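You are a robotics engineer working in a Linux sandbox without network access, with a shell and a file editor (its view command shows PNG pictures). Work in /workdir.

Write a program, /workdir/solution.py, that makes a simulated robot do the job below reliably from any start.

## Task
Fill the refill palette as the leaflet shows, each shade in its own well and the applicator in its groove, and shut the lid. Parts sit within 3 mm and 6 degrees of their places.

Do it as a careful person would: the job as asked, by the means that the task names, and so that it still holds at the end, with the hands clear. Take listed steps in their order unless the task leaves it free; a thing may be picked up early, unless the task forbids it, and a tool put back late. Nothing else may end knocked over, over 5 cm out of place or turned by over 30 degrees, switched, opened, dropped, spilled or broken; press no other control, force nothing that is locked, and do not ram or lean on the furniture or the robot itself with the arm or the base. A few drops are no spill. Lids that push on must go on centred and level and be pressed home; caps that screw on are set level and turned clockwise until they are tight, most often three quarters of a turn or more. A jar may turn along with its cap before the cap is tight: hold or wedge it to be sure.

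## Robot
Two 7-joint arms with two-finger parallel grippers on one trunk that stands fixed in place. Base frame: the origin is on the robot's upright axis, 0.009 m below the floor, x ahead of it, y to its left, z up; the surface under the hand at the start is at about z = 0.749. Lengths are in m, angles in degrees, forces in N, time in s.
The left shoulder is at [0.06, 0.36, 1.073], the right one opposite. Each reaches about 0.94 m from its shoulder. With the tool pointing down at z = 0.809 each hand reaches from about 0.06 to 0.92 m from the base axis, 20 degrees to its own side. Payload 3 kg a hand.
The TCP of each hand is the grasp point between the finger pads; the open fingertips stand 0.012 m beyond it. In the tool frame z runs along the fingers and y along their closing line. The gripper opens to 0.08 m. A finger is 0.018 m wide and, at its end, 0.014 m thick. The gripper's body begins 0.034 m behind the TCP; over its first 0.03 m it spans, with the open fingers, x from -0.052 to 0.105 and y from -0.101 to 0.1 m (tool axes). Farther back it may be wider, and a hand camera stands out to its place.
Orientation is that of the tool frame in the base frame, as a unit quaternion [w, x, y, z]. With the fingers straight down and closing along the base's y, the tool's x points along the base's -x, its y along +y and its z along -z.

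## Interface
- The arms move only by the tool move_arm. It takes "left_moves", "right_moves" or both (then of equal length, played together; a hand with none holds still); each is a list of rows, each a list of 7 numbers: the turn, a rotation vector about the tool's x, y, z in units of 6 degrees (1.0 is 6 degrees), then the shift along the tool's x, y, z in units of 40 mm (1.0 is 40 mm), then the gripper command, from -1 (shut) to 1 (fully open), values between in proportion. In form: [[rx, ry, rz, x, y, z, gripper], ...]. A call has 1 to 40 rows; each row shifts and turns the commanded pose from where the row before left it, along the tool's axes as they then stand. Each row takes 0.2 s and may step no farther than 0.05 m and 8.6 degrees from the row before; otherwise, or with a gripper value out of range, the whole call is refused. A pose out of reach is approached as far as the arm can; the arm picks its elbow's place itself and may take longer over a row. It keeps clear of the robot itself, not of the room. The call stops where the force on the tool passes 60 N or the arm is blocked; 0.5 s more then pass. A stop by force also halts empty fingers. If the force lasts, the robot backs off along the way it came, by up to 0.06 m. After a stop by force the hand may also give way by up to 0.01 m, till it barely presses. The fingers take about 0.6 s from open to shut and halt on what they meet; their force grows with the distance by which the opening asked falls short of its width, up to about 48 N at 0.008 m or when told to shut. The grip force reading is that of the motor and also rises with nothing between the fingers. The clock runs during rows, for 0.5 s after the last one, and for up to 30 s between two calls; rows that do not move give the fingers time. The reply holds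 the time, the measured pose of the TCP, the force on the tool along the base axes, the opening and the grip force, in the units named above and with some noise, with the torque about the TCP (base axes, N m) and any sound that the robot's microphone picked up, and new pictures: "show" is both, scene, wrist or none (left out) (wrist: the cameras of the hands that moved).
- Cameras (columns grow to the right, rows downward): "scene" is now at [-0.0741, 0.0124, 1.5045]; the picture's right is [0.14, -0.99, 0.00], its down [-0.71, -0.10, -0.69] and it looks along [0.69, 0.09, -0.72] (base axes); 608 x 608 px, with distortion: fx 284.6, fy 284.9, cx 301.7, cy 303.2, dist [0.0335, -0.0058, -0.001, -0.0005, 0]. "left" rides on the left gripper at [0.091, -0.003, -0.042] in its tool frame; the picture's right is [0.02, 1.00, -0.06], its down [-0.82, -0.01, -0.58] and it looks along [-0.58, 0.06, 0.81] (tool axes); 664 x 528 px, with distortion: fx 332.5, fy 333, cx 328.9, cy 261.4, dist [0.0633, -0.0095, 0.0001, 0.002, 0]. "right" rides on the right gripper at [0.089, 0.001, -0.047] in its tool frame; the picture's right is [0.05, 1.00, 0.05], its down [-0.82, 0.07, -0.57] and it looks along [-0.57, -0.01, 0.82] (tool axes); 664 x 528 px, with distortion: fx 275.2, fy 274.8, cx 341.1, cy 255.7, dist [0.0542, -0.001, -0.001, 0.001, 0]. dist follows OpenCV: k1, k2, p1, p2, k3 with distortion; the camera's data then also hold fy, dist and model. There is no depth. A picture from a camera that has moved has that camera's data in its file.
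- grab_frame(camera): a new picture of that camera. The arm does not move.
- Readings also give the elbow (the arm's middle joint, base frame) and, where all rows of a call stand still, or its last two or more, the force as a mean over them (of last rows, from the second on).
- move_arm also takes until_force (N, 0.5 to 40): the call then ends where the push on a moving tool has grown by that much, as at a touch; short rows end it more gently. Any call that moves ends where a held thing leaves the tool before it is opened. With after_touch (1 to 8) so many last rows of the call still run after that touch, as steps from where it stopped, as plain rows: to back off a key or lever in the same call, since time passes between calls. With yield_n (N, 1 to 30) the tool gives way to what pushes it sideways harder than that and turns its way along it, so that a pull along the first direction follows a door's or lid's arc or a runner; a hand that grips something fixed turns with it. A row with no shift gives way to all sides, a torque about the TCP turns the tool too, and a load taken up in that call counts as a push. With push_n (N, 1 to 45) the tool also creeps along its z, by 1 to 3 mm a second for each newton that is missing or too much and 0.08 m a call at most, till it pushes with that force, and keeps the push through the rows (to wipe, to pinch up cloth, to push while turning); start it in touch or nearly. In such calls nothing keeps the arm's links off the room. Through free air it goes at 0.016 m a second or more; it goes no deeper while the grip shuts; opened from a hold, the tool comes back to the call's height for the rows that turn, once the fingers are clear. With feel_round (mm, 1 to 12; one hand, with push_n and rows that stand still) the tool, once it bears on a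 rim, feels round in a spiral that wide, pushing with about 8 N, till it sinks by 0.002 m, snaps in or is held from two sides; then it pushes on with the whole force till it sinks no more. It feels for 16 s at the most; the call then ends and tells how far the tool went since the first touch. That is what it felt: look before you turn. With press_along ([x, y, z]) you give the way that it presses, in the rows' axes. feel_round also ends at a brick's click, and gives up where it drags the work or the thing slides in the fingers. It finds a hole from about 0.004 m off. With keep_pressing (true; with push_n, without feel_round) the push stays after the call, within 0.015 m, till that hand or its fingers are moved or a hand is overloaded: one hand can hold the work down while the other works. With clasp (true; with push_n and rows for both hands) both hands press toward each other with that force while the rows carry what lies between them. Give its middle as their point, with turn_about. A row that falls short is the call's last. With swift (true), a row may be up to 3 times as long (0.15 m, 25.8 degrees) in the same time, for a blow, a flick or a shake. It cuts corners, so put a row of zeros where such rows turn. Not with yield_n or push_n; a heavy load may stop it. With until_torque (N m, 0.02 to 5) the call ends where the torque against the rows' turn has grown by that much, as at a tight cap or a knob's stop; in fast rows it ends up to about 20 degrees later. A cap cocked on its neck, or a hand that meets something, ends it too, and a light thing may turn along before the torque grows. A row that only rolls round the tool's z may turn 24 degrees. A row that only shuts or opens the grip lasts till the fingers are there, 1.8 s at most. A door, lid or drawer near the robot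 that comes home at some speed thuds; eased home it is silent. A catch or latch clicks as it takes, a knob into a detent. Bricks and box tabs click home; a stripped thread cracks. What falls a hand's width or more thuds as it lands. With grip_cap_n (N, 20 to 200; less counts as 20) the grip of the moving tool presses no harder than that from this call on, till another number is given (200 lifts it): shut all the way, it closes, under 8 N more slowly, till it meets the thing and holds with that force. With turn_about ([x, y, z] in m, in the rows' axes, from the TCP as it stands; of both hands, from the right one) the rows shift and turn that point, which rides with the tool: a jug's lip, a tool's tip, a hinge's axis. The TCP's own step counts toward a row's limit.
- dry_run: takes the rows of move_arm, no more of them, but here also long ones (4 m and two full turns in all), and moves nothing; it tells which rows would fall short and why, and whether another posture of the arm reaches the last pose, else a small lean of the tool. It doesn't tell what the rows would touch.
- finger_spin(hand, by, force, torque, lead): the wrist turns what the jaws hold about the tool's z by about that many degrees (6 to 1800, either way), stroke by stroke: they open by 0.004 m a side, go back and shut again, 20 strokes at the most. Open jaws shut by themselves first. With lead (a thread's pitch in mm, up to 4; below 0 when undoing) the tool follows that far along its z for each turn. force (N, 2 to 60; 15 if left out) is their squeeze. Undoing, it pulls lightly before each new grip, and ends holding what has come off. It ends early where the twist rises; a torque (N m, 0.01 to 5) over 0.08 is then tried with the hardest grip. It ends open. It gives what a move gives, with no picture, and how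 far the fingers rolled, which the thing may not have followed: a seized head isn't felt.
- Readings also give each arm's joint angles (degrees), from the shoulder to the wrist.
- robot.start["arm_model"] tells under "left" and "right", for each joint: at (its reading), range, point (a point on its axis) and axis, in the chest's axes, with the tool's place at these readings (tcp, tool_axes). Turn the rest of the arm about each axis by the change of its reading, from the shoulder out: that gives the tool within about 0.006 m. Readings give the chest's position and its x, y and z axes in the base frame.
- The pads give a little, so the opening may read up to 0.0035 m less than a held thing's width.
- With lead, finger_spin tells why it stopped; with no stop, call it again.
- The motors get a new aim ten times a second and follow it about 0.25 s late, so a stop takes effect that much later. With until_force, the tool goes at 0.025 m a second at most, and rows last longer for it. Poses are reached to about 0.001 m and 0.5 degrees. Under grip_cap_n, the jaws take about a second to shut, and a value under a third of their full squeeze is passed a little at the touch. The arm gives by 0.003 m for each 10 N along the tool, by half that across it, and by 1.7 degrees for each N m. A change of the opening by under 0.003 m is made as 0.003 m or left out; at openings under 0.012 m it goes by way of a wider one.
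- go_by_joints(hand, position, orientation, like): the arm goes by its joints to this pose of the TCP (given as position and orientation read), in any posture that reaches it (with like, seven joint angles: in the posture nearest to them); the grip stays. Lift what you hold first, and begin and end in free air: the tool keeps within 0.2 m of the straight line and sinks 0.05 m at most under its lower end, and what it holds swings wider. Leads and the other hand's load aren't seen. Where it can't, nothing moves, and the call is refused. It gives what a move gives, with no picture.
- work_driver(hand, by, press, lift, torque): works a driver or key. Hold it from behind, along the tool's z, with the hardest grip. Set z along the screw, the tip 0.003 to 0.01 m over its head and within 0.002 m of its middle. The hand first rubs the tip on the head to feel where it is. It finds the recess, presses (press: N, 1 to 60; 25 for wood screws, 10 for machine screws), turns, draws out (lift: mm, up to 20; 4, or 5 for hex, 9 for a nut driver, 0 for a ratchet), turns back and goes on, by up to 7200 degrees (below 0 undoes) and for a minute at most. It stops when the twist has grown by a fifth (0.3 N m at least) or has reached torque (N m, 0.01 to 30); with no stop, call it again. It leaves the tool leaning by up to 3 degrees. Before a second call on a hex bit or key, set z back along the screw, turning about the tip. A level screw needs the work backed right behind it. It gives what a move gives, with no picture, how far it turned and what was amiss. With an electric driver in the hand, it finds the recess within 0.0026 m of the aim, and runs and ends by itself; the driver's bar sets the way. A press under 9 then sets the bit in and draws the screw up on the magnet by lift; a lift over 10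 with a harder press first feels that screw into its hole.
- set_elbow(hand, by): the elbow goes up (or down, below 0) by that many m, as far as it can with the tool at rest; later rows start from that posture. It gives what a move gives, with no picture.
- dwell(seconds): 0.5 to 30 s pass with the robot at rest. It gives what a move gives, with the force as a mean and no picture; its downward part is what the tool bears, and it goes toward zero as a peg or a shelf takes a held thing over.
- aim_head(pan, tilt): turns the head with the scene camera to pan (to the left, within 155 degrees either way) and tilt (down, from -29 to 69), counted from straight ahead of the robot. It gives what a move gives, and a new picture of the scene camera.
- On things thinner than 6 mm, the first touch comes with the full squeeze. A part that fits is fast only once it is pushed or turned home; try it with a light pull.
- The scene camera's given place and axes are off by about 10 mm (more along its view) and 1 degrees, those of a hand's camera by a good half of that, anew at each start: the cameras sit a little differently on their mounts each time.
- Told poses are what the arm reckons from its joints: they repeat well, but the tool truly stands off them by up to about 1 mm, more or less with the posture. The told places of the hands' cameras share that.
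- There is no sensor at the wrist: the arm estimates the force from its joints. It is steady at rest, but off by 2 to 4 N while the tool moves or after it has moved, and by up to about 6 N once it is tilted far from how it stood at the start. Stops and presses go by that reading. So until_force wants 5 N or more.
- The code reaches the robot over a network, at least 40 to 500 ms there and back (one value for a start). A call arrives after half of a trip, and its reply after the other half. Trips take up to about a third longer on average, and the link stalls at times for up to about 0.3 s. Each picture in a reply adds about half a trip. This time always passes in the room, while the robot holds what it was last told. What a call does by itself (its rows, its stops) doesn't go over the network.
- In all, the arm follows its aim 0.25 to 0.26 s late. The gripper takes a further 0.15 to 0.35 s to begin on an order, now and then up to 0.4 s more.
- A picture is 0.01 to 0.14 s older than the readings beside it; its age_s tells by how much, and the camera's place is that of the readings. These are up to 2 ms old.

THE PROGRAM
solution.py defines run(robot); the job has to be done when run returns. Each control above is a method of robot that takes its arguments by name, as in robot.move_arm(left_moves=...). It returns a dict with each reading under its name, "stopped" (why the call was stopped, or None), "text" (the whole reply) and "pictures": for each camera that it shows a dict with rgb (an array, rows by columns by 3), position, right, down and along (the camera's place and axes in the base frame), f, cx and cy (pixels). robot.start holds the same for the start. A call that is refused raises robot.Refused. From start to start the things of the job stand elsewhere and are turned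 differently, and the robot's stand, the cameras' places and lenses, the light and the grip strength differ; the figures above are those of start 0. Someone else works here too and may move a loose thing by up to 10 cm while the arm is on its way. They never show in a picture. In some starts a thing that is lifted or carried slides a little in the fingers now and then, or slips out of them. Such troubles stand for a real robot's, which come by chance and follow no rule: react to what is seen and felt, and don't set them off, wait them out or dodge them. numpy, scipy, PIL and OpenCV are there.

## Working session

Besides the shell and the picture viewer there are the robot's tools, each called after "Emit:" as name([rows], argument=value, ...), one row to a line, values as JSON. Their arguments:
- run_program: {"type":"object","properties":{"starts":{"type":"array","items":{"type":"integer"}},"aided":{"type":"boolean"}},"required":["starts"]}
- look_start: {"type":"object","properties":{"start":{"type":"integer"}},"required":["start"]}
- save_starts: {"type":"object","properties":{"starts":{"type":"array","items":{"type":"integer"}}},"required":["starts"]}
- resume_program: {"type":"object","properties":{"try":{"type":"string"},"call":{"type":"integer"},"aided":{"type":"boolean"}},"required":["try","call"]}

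Start 0 reads:
t: 0.0
left_position: [0.5884, 0.321, 1.034]
left_orientation: [0.0, 0.001, 1.0, 0.0]
left_contact_force: [0.0, 0.0, 0.0]
left_ft_torque: [0.0, 0.0, 0.0]
left_opening: 0.0802
left_grasp_force: 0.2
left_joint angles: [3.0, -0.8, 1.2, 125.2, 0.0, 55.5, 4.1]
left_elbow: [0.1381, 0.3541, 1.39]
right_position: [0.6258, -0.2476, 0.9905]
right_orientation: [0.0, 0.001, 1.0, 0.0]
right_contact_force: [0.0, 0.0, 0.0]
right_ft_torque: [0.0, 0.0, 0.0]
right_opening: 0.0802
right_grasp_force: 0.1
right_joint angles: [6.6, 10.0, 4.8, 118.1, -1.1, 51.9, 12.1]
right_elbow: [0.194, -0.338, 1.3698]
chest position: [0.0001, -0.0, 1.0731]
chest axes: [[1.0, -0.0005, 0.0], [0.0005, 1.0, 0.0], [0.0, 0.0, 1.0]]
head pan, tilt: [7.8, 46.2]
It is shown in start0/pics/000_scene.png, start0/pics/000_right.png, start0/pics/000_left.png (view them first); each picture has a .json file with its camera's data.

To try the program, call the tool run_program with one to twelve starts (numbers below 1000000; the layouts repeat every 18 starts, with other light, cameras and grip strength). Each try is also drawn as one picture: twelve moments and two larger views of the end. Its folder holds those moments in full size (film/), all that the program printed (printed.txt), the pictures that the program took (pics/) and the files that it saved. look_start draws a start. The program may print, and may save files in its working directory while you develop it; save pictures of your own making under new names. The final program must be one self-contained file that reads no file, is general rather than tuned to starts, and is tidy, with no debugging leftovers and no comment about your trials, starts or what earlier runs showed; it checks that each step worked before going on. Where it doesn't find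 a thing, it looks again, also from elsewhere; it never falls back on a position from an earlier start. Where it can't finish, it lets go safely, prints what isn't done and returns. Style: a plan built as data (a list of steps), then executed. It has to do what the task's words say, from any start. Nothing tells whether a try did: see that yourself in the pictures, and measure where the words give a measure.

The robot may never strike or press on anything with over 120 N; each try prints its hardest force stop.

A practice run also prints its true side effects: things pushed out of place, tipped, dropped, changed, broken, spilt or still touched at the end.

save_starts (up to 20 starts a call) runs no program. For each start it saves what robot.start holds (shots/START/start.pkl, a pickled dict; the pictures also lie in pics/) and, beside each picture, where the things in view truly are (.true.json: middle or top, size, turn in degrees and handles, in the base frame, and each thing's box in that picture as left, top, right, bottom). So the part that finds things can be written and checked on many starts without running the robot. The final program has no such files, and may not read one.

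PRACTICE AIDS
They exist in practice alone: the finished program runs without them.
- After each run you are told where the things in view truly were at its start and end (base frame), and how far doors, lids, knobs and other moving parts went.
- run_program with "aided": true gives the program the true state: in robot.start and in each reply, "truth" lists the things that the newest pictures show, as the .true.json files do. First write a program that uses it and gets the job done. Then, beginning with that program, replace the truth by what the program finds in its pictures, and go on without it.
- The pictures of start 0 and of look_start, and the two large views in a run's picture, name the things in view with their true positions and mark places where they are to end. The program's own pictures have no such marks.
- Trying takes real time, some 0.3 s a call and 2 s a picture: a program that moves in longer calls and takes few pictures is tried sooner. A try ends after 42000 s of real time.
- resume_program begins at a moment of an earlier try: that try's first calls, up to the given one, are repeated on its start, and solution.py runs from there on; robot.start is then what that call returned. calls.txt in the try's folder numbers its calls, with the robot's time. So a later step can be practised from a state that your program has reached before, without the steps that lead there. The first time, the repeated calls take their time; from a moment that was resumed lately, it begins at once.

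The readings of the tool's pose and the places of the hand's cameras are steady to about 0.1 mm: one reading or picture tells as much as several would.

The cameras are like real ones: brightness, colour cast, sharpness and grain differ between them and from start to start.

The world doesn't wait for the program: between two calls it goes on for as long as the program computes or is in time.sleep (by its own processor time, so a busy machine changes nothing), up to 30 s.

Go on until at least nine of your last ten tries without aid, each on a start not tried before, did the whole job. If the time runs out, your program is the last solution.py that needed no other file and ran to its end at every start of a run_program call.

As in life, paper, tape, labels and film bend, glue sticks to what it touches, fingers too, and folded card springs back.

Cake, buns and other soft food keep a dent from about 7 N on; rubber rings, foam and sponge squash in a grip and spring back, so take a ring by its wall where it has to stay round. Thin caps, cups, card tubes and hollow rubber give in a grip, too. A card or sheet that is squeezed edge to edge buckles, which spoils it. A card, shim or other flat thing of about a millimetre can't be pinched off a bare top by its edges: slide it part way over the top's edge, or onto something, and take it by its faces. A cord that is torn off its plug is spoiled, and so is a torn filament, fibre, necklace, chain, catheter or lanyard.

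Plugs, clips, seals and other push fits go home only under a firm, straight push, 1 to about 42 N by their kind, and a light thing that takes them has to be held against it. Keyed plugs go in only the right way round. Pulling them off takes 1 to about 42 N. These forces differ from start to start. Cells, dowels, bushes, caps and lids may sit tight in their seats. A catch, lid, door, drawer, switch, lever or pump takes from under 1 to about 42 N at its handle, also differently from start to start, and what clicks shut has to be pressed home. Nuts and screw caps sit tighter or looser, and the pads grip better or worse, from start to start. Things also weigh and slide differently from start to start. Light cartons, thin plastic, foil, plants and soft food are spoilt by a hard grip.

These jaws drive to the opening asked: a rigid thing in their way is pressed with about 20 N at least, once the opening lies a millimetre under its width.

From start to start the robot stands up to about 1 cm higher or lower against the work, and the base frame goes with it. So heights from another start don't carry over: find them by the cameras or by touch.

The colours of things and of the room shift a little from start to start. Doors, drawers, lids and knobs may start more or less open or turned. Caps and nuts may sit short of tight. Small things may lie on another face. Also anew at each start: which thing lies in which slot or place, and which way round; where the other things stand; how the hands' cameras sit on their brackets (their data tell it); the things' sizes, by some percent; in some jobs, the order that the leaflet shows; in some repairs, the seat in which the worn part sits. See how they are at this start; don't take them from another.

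```bash
cd /workdir && ls -laR . | head -50 && cat start0/pics/*.json
```

```text
.:
total 16
drwxr-xr-x  4 agent agent 4096 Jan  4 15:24 .
drwxr-xr-x 22 root  root  4096 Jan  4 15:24 ..
drwxr-xr-x  2 agent agent 4096 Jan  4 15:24 pics
drwxr-xr-x  3 agent agent 4096 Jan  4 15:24 start0

./pics:
total 8
drwxr-xr-x 2 agent agent 4096 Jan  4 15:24 .
drwxr-xr-x 4 agent agent 4096 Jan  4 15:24 ..

./start0:
total 12
drwxr-xr-x 3 agent agent 4096 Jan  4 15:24 .
drwxr-xr-x 4 agent agent 4096 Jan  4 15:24 ..
drwxr-xr-x 2 agent agent 4096 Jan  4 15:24 pics

./start0/pics:
total 1416
drwxr-xr-x 2 agent agent   4096 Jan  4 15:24 .
drwxr-xr-x 3 agent agent   4096 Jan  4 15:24 ..
-rw-r--r-- 1 agent agent    276 Jan  1  1970 000_left.json
-rw-r--r-- 1 agent agent 434534 Jan  1  1970 000_left.png
-rw-r--r-- 1 agent agent    277 Jan  1  1970 000_right.json
-rw-r--r-- 1 agent agent 495710 Jan  1  1970 000_right.png
-rw-r--r-- 1 agent agent    278 Jan  1  1970 000_scene.json
-rw-r--r-- 1 agent agent 487988 Jan  1  1970 000_scene.png
{"position": [0.4986, 0.3191, 1.0758], "right": [-0.0227, 0.9982, 0.0558], "down": [0.8142, -0.0139, 0.5805], "along": [0.5802, 0.0586, -0.8124], "f": 332.5, "cx": 328.9, "cy": 261.4, "fy": 333.0, "dist": [0.0633, -0.0095, 0.0001, 0.002, 0], "model": "radial", "age_s": 0.101}{"position": [0.5372, -0.2459, 1.0372], "right": [-0.0484, 0.9976, -0.0503], "down": [0.8197, 0.0685, 0.5686], "along": [0.5707, -0.0137, -0.8211], "f": 275.2, "cx": 341.1, "cy": 255.7, "fy": 274.8, "dist": [0.0542, -0.001, -0.001, 0.001, 0], "model": "radial", "age_s": 0.097}{"position": [-0.0741, 0.0124, 1.5045], "right": [0.1361, -0.9907, 0.0], "down": [-0.7145, -0.0982, -0.6927], "along": [0.6862, 0.0943, -0.7213], "f": 284.6, "cx": 301.7, "cy": 303.2, "fy": 284.9, "dist": [0.0335, -0.0058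, -0.001, -0.0005, 0], "model": "radial", "age_s": 0.088}
```

View /workdir/start0/pics/000_scene.png

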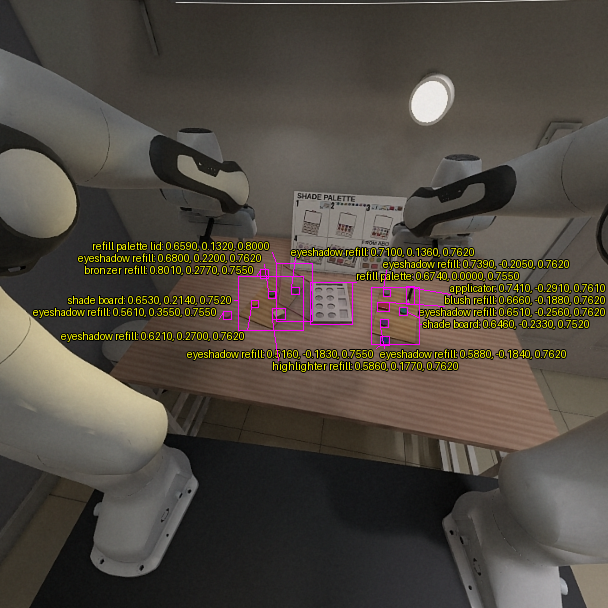

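View /workdir/start0/pics/000_right.png

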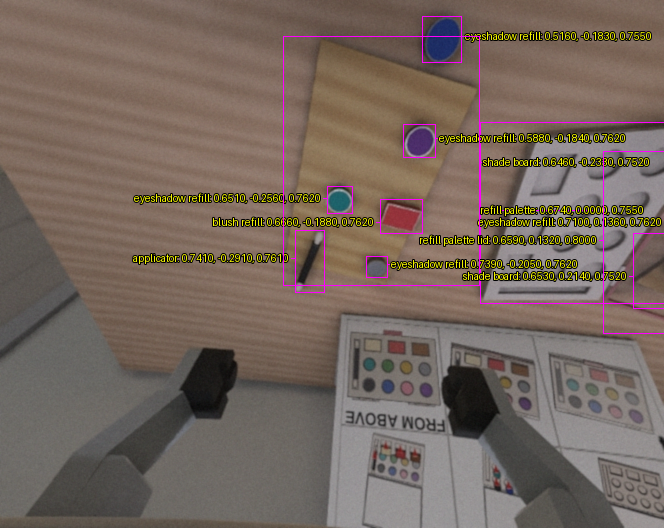

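View /workdir/start0/pics/000_left.png

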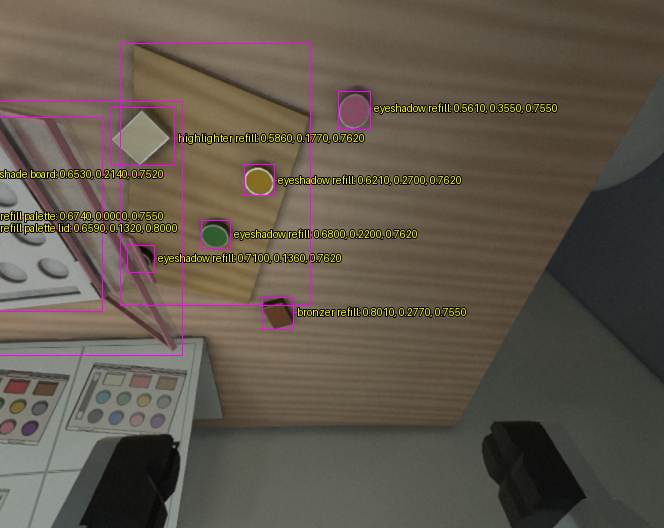

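Emit:
save_starts(starts=[0,1,2,3,4,5,6,7,8,9,10,11,12,13,14,15,16,17])

```text
shots/0: start.pkl, pics/000_scene.true.json, pics/000_right.true.json, pics/000_left.true.json
shots/1: start.pkl, pics/000_scene.true.json, pics/000_right.true.json, pics/000_left.true.json
shots/2: start.pkl, pics/000_scene.true.json, pics/000_right.true.json, pics/000_left.true.json
shots/3: start.pkl, pics/000_scene.true.json, pics/000_right.true.json, pics/000_left.true.json
shots/4: start.pkl, pics/000_scene.true.json, pics/000_right.true.json, pics/000_left.true.json
shots/5: start.pkl, pics/000_scene.true.json, pics/000_right.true.json, pics/000_left.true.json
shots/6: start.pkl, pics/000_scene.true.json, pics/000_right.true.json, pics/000_left.true.json
shots/7: start.pkl, pics/000_scene.true.json, pics/000_right.true.json, pics/000_left.true.json
shots/8: start.pkl, pics/000_scene.true.json, pics/000_right.true.json, pics/000_left.true.json
shots/9: start.pkl, pics/000_scene.true.json, pics/000_right.true.json, pics/000_left.true.json
shots/10: start.pkl, pics/000_scene.true.json, pics/000_right.true.json, pics/000_left.true.json
shots/11: start.pkl, pics/000_scene.true.json, pics/000_right.true.json, pics/000_left.true.json
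shots/12: start.pkl, pics/000_scene.true.json, pics/000_right.true.json, pics/000_left.true.json
shots/13: start.pkl, pics/000_scene.true.json, pics/000_right.true.json, pics/000_left.true.json
shots/14: start.pkl, pics/000_scene.true.json, pics/000_right.true.json, pics/000_left.true.json
shots/15: start.pkl, pics/000_scene.true.json, pics/000_right.true.json, pics/000_left.true.json
shots/16: start.pkl, pics/000_scene.true.json, pics/000_right.true.json, pics/000_left.true.json
shots/17: start.pkl, pics/000_scene.true.json, pics/000_right.true.json, pics/000_left.true.json
```

Emit:
look_start(start=1)

```text
t: 0.0
left_position: [0.5682, 0.2141, 1.0597]
left_orientation: [0.0, -0.001, 1.0, 0.0]
left_contact_force: [0.0, 0.0, 0.0]
left_ft_torque: [0.0, 0.0, 0.0]
left_opening: 0.0799
left_grasp_force: 0.0
left_joint angles: [10.7, -2.5, 5.2, 123.3, 0.3, 59.3, 15.9]
left_elbow: [0.126, 0.34, 1.392]
right_position: [0.4822, -0.185, 1.0677]
right_orientation: [0.0, 0.001, 1.0, 0.0]
right_contact_force: [0.0, 0.0, 0.0]
right_ft_torque: [0.0, 0.0, 0.0]
right_opening: 0.0799
right_grasp_force: 0.0
right_joint angles: [12.5, -15.4, 9.5, 135.9, 2.9, 59.4, 20.2]
right_elbow: [0.0521, -0.3479, 1.399]
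chest position: [-0.0, 0.0, 1.0731]
chest axes: [[1.0, 0.0, 0.0], [0.0, 1.0, 0.0], [0.0, 0.0, 1.0]]
head pan, tilt: [5.5, 46.0]
pictures: runs/002_start1/pics/000_scene.png, runs/002_start1/pics/000_right.png, runs/002_start1/pics/000_left.png
```

```bash
cd /workdir && ls shots/0 shots/0/pics && cat shots/0/pics/000_scene.true.json && python3 -c "
import pickle
s=pickle.load(open('shots/0/start.pkl','rb'))
for k,v in s.items():
    if k=='pictures':
        for c,p in v.items(): print(c,{a:(b if a!='rgb' else b.shape) for a,b in p.items()})
    else: print(k,repr(v))
"; nproc; free -g; python3 -c "import cv2,scipy,numpy;print(cv2.__version__,scipy.__version__,numpy.__version__)"; pip list 2>/dev/null
```

```text
shots/0:
pics
start.pkl

shots/0/pics:
000_left.json
000_left.png
000_left.true.json
000_right.json
000_right.png
000_right.true.json
000_scene.json
000_scene.png
000_scene.true.json
{"time_s": 0.0, "things": [{"name": "refill palette", "centre": [0.674, 0.0, 0.755], "size": [0.202, 0.137, 0.012], "yaw": 6.0, "tilt": 0, "foot_top_z": [0.749, 0.761], "box": [310, 282, 352, 324]}, {"name": "eyeshadow refill", "centre": [0.588, -0.184, 0.762], "size": [0.026, 0.026, 0.012], "yaw": 170.0, "tilt": 0, "foot_top_z": [0.756, 0.768], "box": [380, 319, 388, 327]}, {"name": "eyeshadow refill", "centre": [0.561, 0.355, 0.755], "size": [0.026, 0.026, 0.012], "yaw": 33.0, "tilt": 0, "foot_top_z": [0.749, 0.761], "box": [223, 311, 231, 319]}, {"name": "eyeshadow refill", "centre": [0.516, -0.183, 0.755], "size": [0.026, 0.026, 0.012], "yaw": -45.0, "tilt": 0, "foot_top_z": [0.749, 0.761], "box": [380, 336, 389, 345]}, {"name": "eyeshadow refill", "centre": [0.71, 0.136, 0.762], "size": [0.026, 0.026, 0.012], "yaw": 112.0, "tilt": 0, "foot_top_z": [0.756, 0.768], "box": [291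, 287, 299, 294]}, {"name": "eyeshadow refill", "centre": [0.739, -0.205, 0.762], "size": [0.026, 0.026, 0.012], "yaw": 10.0, "tilt": 0, "foot_top_z": [0.756, 0.768], "box": [383, 289, 390, 296]}, {"name": "eyeshadow refill", "centre": [0.621, 0.27, 0.762], "size": [0.026, 0.026, 0.012], "yaw": -91.0, "tilt": 0, "foot_top_z": [0.756, 0.768], "box": [251, 300, 258, 307]}, {"name": "eyeshadow refill", "centre": [0.68, 0.22, 0.762], "size": [0.026, 0.026, 0.012], "yaw": 112.0, "tilt": 0, "foot_top_z": [0.756, 0.768], "box": [268, 291, 275, 298]}, {"name": "eyeshadow refill", "centre": [0.651, -0.256, 0.762], "size": [0.026, 0.026, 0.012], "yaw": 102.0, "tilt": 0, "foot_top_z": [0.756, 0.768], "box": [399, 307, 407, 315]}, {"name": "bronzer refill", "centre": [0.801, 0.277, 0.755], "size": [0.038, 0.026, 0.012], "yaw": 18.0, "tilt": 0, "foot_top_z": [0.749, 0.761], "box": [260, 269, 268, 278]}, {"name": "blush refill", "centre": [0.666, -0.188, 0.762], "size": [0.038, 0.026, 0.012], "yaw": -101.0, "tilt": 0, "foot_top_z": [0.756, 0.768], "box": [377, 302, 389, 311]}, {"name": "highlighter refill", "centre": [0.586, 0.177, 0.762], "size": [0.038, 0.026, 0.012], "yaw": -53.0, "tilt": 0, "foot_top_z": [0.756, 0.768], "box": [272, 308, 285, 319]}, {"name": "applicator", "centre": [0.741, -0.291, 0.761], "size": [0.011, 0.101, 0.011], "yaw": 72.0, "tilt": 0, "foot_top_z": [0.756, 0.766], "box": [406, 286, 414, 304]}, {"name": "shade board", "centre": [0.646, -0.233, 0.752], "size": [0.139, 0.232, 0.006], "yaw": -101.0, "tilt": 0, "foot_top_z": [0.749, 0.756], "box": [371, 287, 419, 344]}, {"name": "shade board", "centre": [0.653, 0.214, 0.752], "size": [0.139, 0.232, 0.006], "yaw": -109.0, "tilt": 0, "foot_top_z": [0.749, 0.756], "box": [238, 276, 303, 330]}, {"name": "refill palette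 lid", "centre": [0.659, 0.132, 0.8], "handles": [[0.653, 0.187, 0.847]], "moves": "turns", "axis": [-0.99, -0.11, 0.0], "pivot": [0.666, 0.07, 0.761], "now": 140.0, "shut_open": [0.0, 140.0], "box": [276, 263, 312, 321]}]}stopped None
text 't: 0.0\nleft_position: [0.5884, 0.321, 1.034]\nleft_orientation: [0.0, 0.001, 1.0, 0.0]\nleft_contact_force: [0.0, 0.0, 0.0]\nleft_ft_torque: [0.0, 0.0, 0.0]\nleft_opening: 0.0802\nleft_grasp_force: 0.2\nleft_joint angles: [3.0, -0.8, 1.2, 125.2, 0.0, 55.5, 4.1]\nleft_elbow: [0.1381, 0.3541, 1.39]\nright_position: [0.6258, -0.2476, 0.9905]\nright_orientation: [0.0, 0.001, 1.0, 0.0]\nright_contact_force: [0.0, 0.0, 0.0]\nright_ft_torque: [0.0, 0.0, 0.0]\nright_opening: 0.0802\nright_grasp_force: 0.1\nright_joint angles: [6.6, 10.0, 4.8, 118.1, -1.1, 51.9, 12.1]\nright_elbow: [0.194, -0.338, 1.3698]\nchest position: [0.0001, -0.0, 1.0731]\nchest axes: [[1.0, -0.0005, 0.0], [0.0005, 1.0, 0.0], [0.0, 0.0, 1.0]]\nhead pan, tilt: [7.8, 46.2]'
t 0.0
left_position [0.5884, 0.321, 1.034]
left_orientation [0.0, 0.001, 1.0, 0.0]
left_contact_force [0.0, 0.0, 0.0]
left_ft_torque [0.0, 0.0, 0.0]
left_opening 0.0802
left_grasp_force 0.2
left_joint angles [3.0, -0.8, 1.2, 125.2, 0.0, 55.5, 4.1]
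left_elbow [0.1381, 0.3541, 1.39]
right_position [0.6258, -0.2476, 0.9905]
right_orientation [0.0, 0.001, 1.0, 0.0]
right_contact_force [0.0, 0.0, 0.0]
right_ft_torque [0.0, 0.0, 0.0]
right_opening 0.0802
right_grasp_force 0.1
right_joint angles [6.6, 10.0, 4.8, 118.1, -1.1, 51.9, 12.1]
right_elbow [0.194, -0.338, 1.3698]
chest position [0.0001, -0.0, 1.0731]
chest axes [[1.0, -0.0005, 0.0], [0.0005, 1.0, 0.0], [0.0, 0.0, 1.0]]
head pan, tilt [7.8, 46.2]
scene {'position': array([-0.0741,  0.0124,  1.5045]), 'right': array([ 0.1361, -0.9907,  0.    ]), 'down': array([-0.7145, -0.0982, -0.6927]), 'along': array([ 0.6862,  0.0943, -0.7213]), 'f': 284.6, 'cx': 301.7, 'cy': 303.2, 'fy': 284.9, 'dist': array([ 0.0335, -0.0058, -0.001 , -0.0005,  0.    ]), 'model': 'radial', 'age_s': 0.088, 'rgb': (608, 608, 3)}
right {'position': array([ 0.5372, -0.2459,  1.0372]), 'right': array([-0.0484,  0.9976, -0.0503]), 'down': array([0.8197, 0.0685, 0.5686]), 'along': array([ 0.5707, -0.0137, -0.8211]), 'f': 275.2, 'cx': 341.1, 'cy': 255.7, 'fy': 274.8, 'dist': array([ 0.0542, -0.001 , -0.001 ,  0.001 ,  0.    ]), 'model': 'radial', 'age_s': 0.097, 'rgb': (528, 664, 3)}
left {'position': array([0.4986, 0.3191, 1.0758]), 'right': array([-0.0227,  0.9982,  0.0558]), 'down': array([ 0.8142, -0.0139,  0.5805]), 'along': array([ 0.5802,  0.0586, -0.8124]), 'f': 332.5, 'cx': 328.9, 'cy': 261.4, 'fy': 333.0, 'dist': array([ 0.0633, -0.0095,  0.0001,  0.002 ,  0.    ]), 'model': 'radial', 'age_s': 0.101, 'rgb': (528, 664, 3)}
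arm_model {'left': {'at': [3.01, -0.77, 1.18, 125.21, -0.04, 55.53, 4.13], 'range': [[-164.0, 164.0], [-99.0, 99.0], [-164.0, 164.0], [6.0, 174.0], [-164.0, 164.0], [-33.0, 179.0], [-209.0, 119.0]], 'point': [[0.06, 0.36, 0.0], [0.06, 0.36, 0.0], [0.0558, 0.3602, 0.316], [0.138, 0.3542, 0.3171], [0.5004, 0.3277, 0.1679], [0.5004, 0.3277, 0.1679], [0.5882, 0.3213, 0.061]], 'axis': [[0.0, 0.0, -1.0], [0.0526, 0.9986, 0.0], [0.0134, -0.0007, -0.9999], [0.0731, 0.9973, 0.0003], [-0.8225, 0.0601, 0.5656], [0.0735, 0.9973, 0.0008], [-0.0006, -0.0008, 1.0]], 'slides': [False, False, False, False, False, False, False], 'tcp': [0.5883, 0.3214, -0.039], 'tool_axes': [[-1.0, 0.0015, -0.0006], [0.0015, 1.0, 0.0008], [0.0006, 0.0008, -1.0]]}, 'right': {'at': [6.61, 10.03, 4.84, 118.14, -1.12, 51.89, 12.1], 'range': [[-164.0, 164.0], [-99.0, 99.0], [-164.0, 164.0], [6.0, 174.0], [-164.0, 164.0], [-33.0, 179.0], [-209.0, 119.0]], 'point': [[0.06, -0.36, 0.0], [0.06, -0.36, 0.0], [0.1147, -0.3537, 0.3112], [0.1943, -0.3374, 0.2968], [0.5399, -0.2654, 0.1246], [0.5399, -0.2654, 0.1246], [0.6259, -0.247, 0.0176]], 'axis': [[0.0, 0.0, 1.0], [-0.1151, 0.9934, 0.0], [0.1731, 0.02, 0.9847], [-0.1972, 0.9803, 0.0147], [0.7693, 0.164, -0.6175], [-0.209, 0.9779, -0.0007], [-0.0003, -0.0008, -1.0]], 'slides': [False, False, False, False, False, False, False], 'tcp': [0.6258, -0.2471, -0.0824], 'tool_axes': [[-1.0, 0.0006, 0.0003], [0.0006, 1.0, -0.0008], [-0.0003, -0.0008, -1.0]]}}
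2
               total        used        free      shared  buff/cache   available
Mem:               3           0           3           0           0           3
Swap:              0           0           0
4.12.0 1.16.1 2.3.5
```

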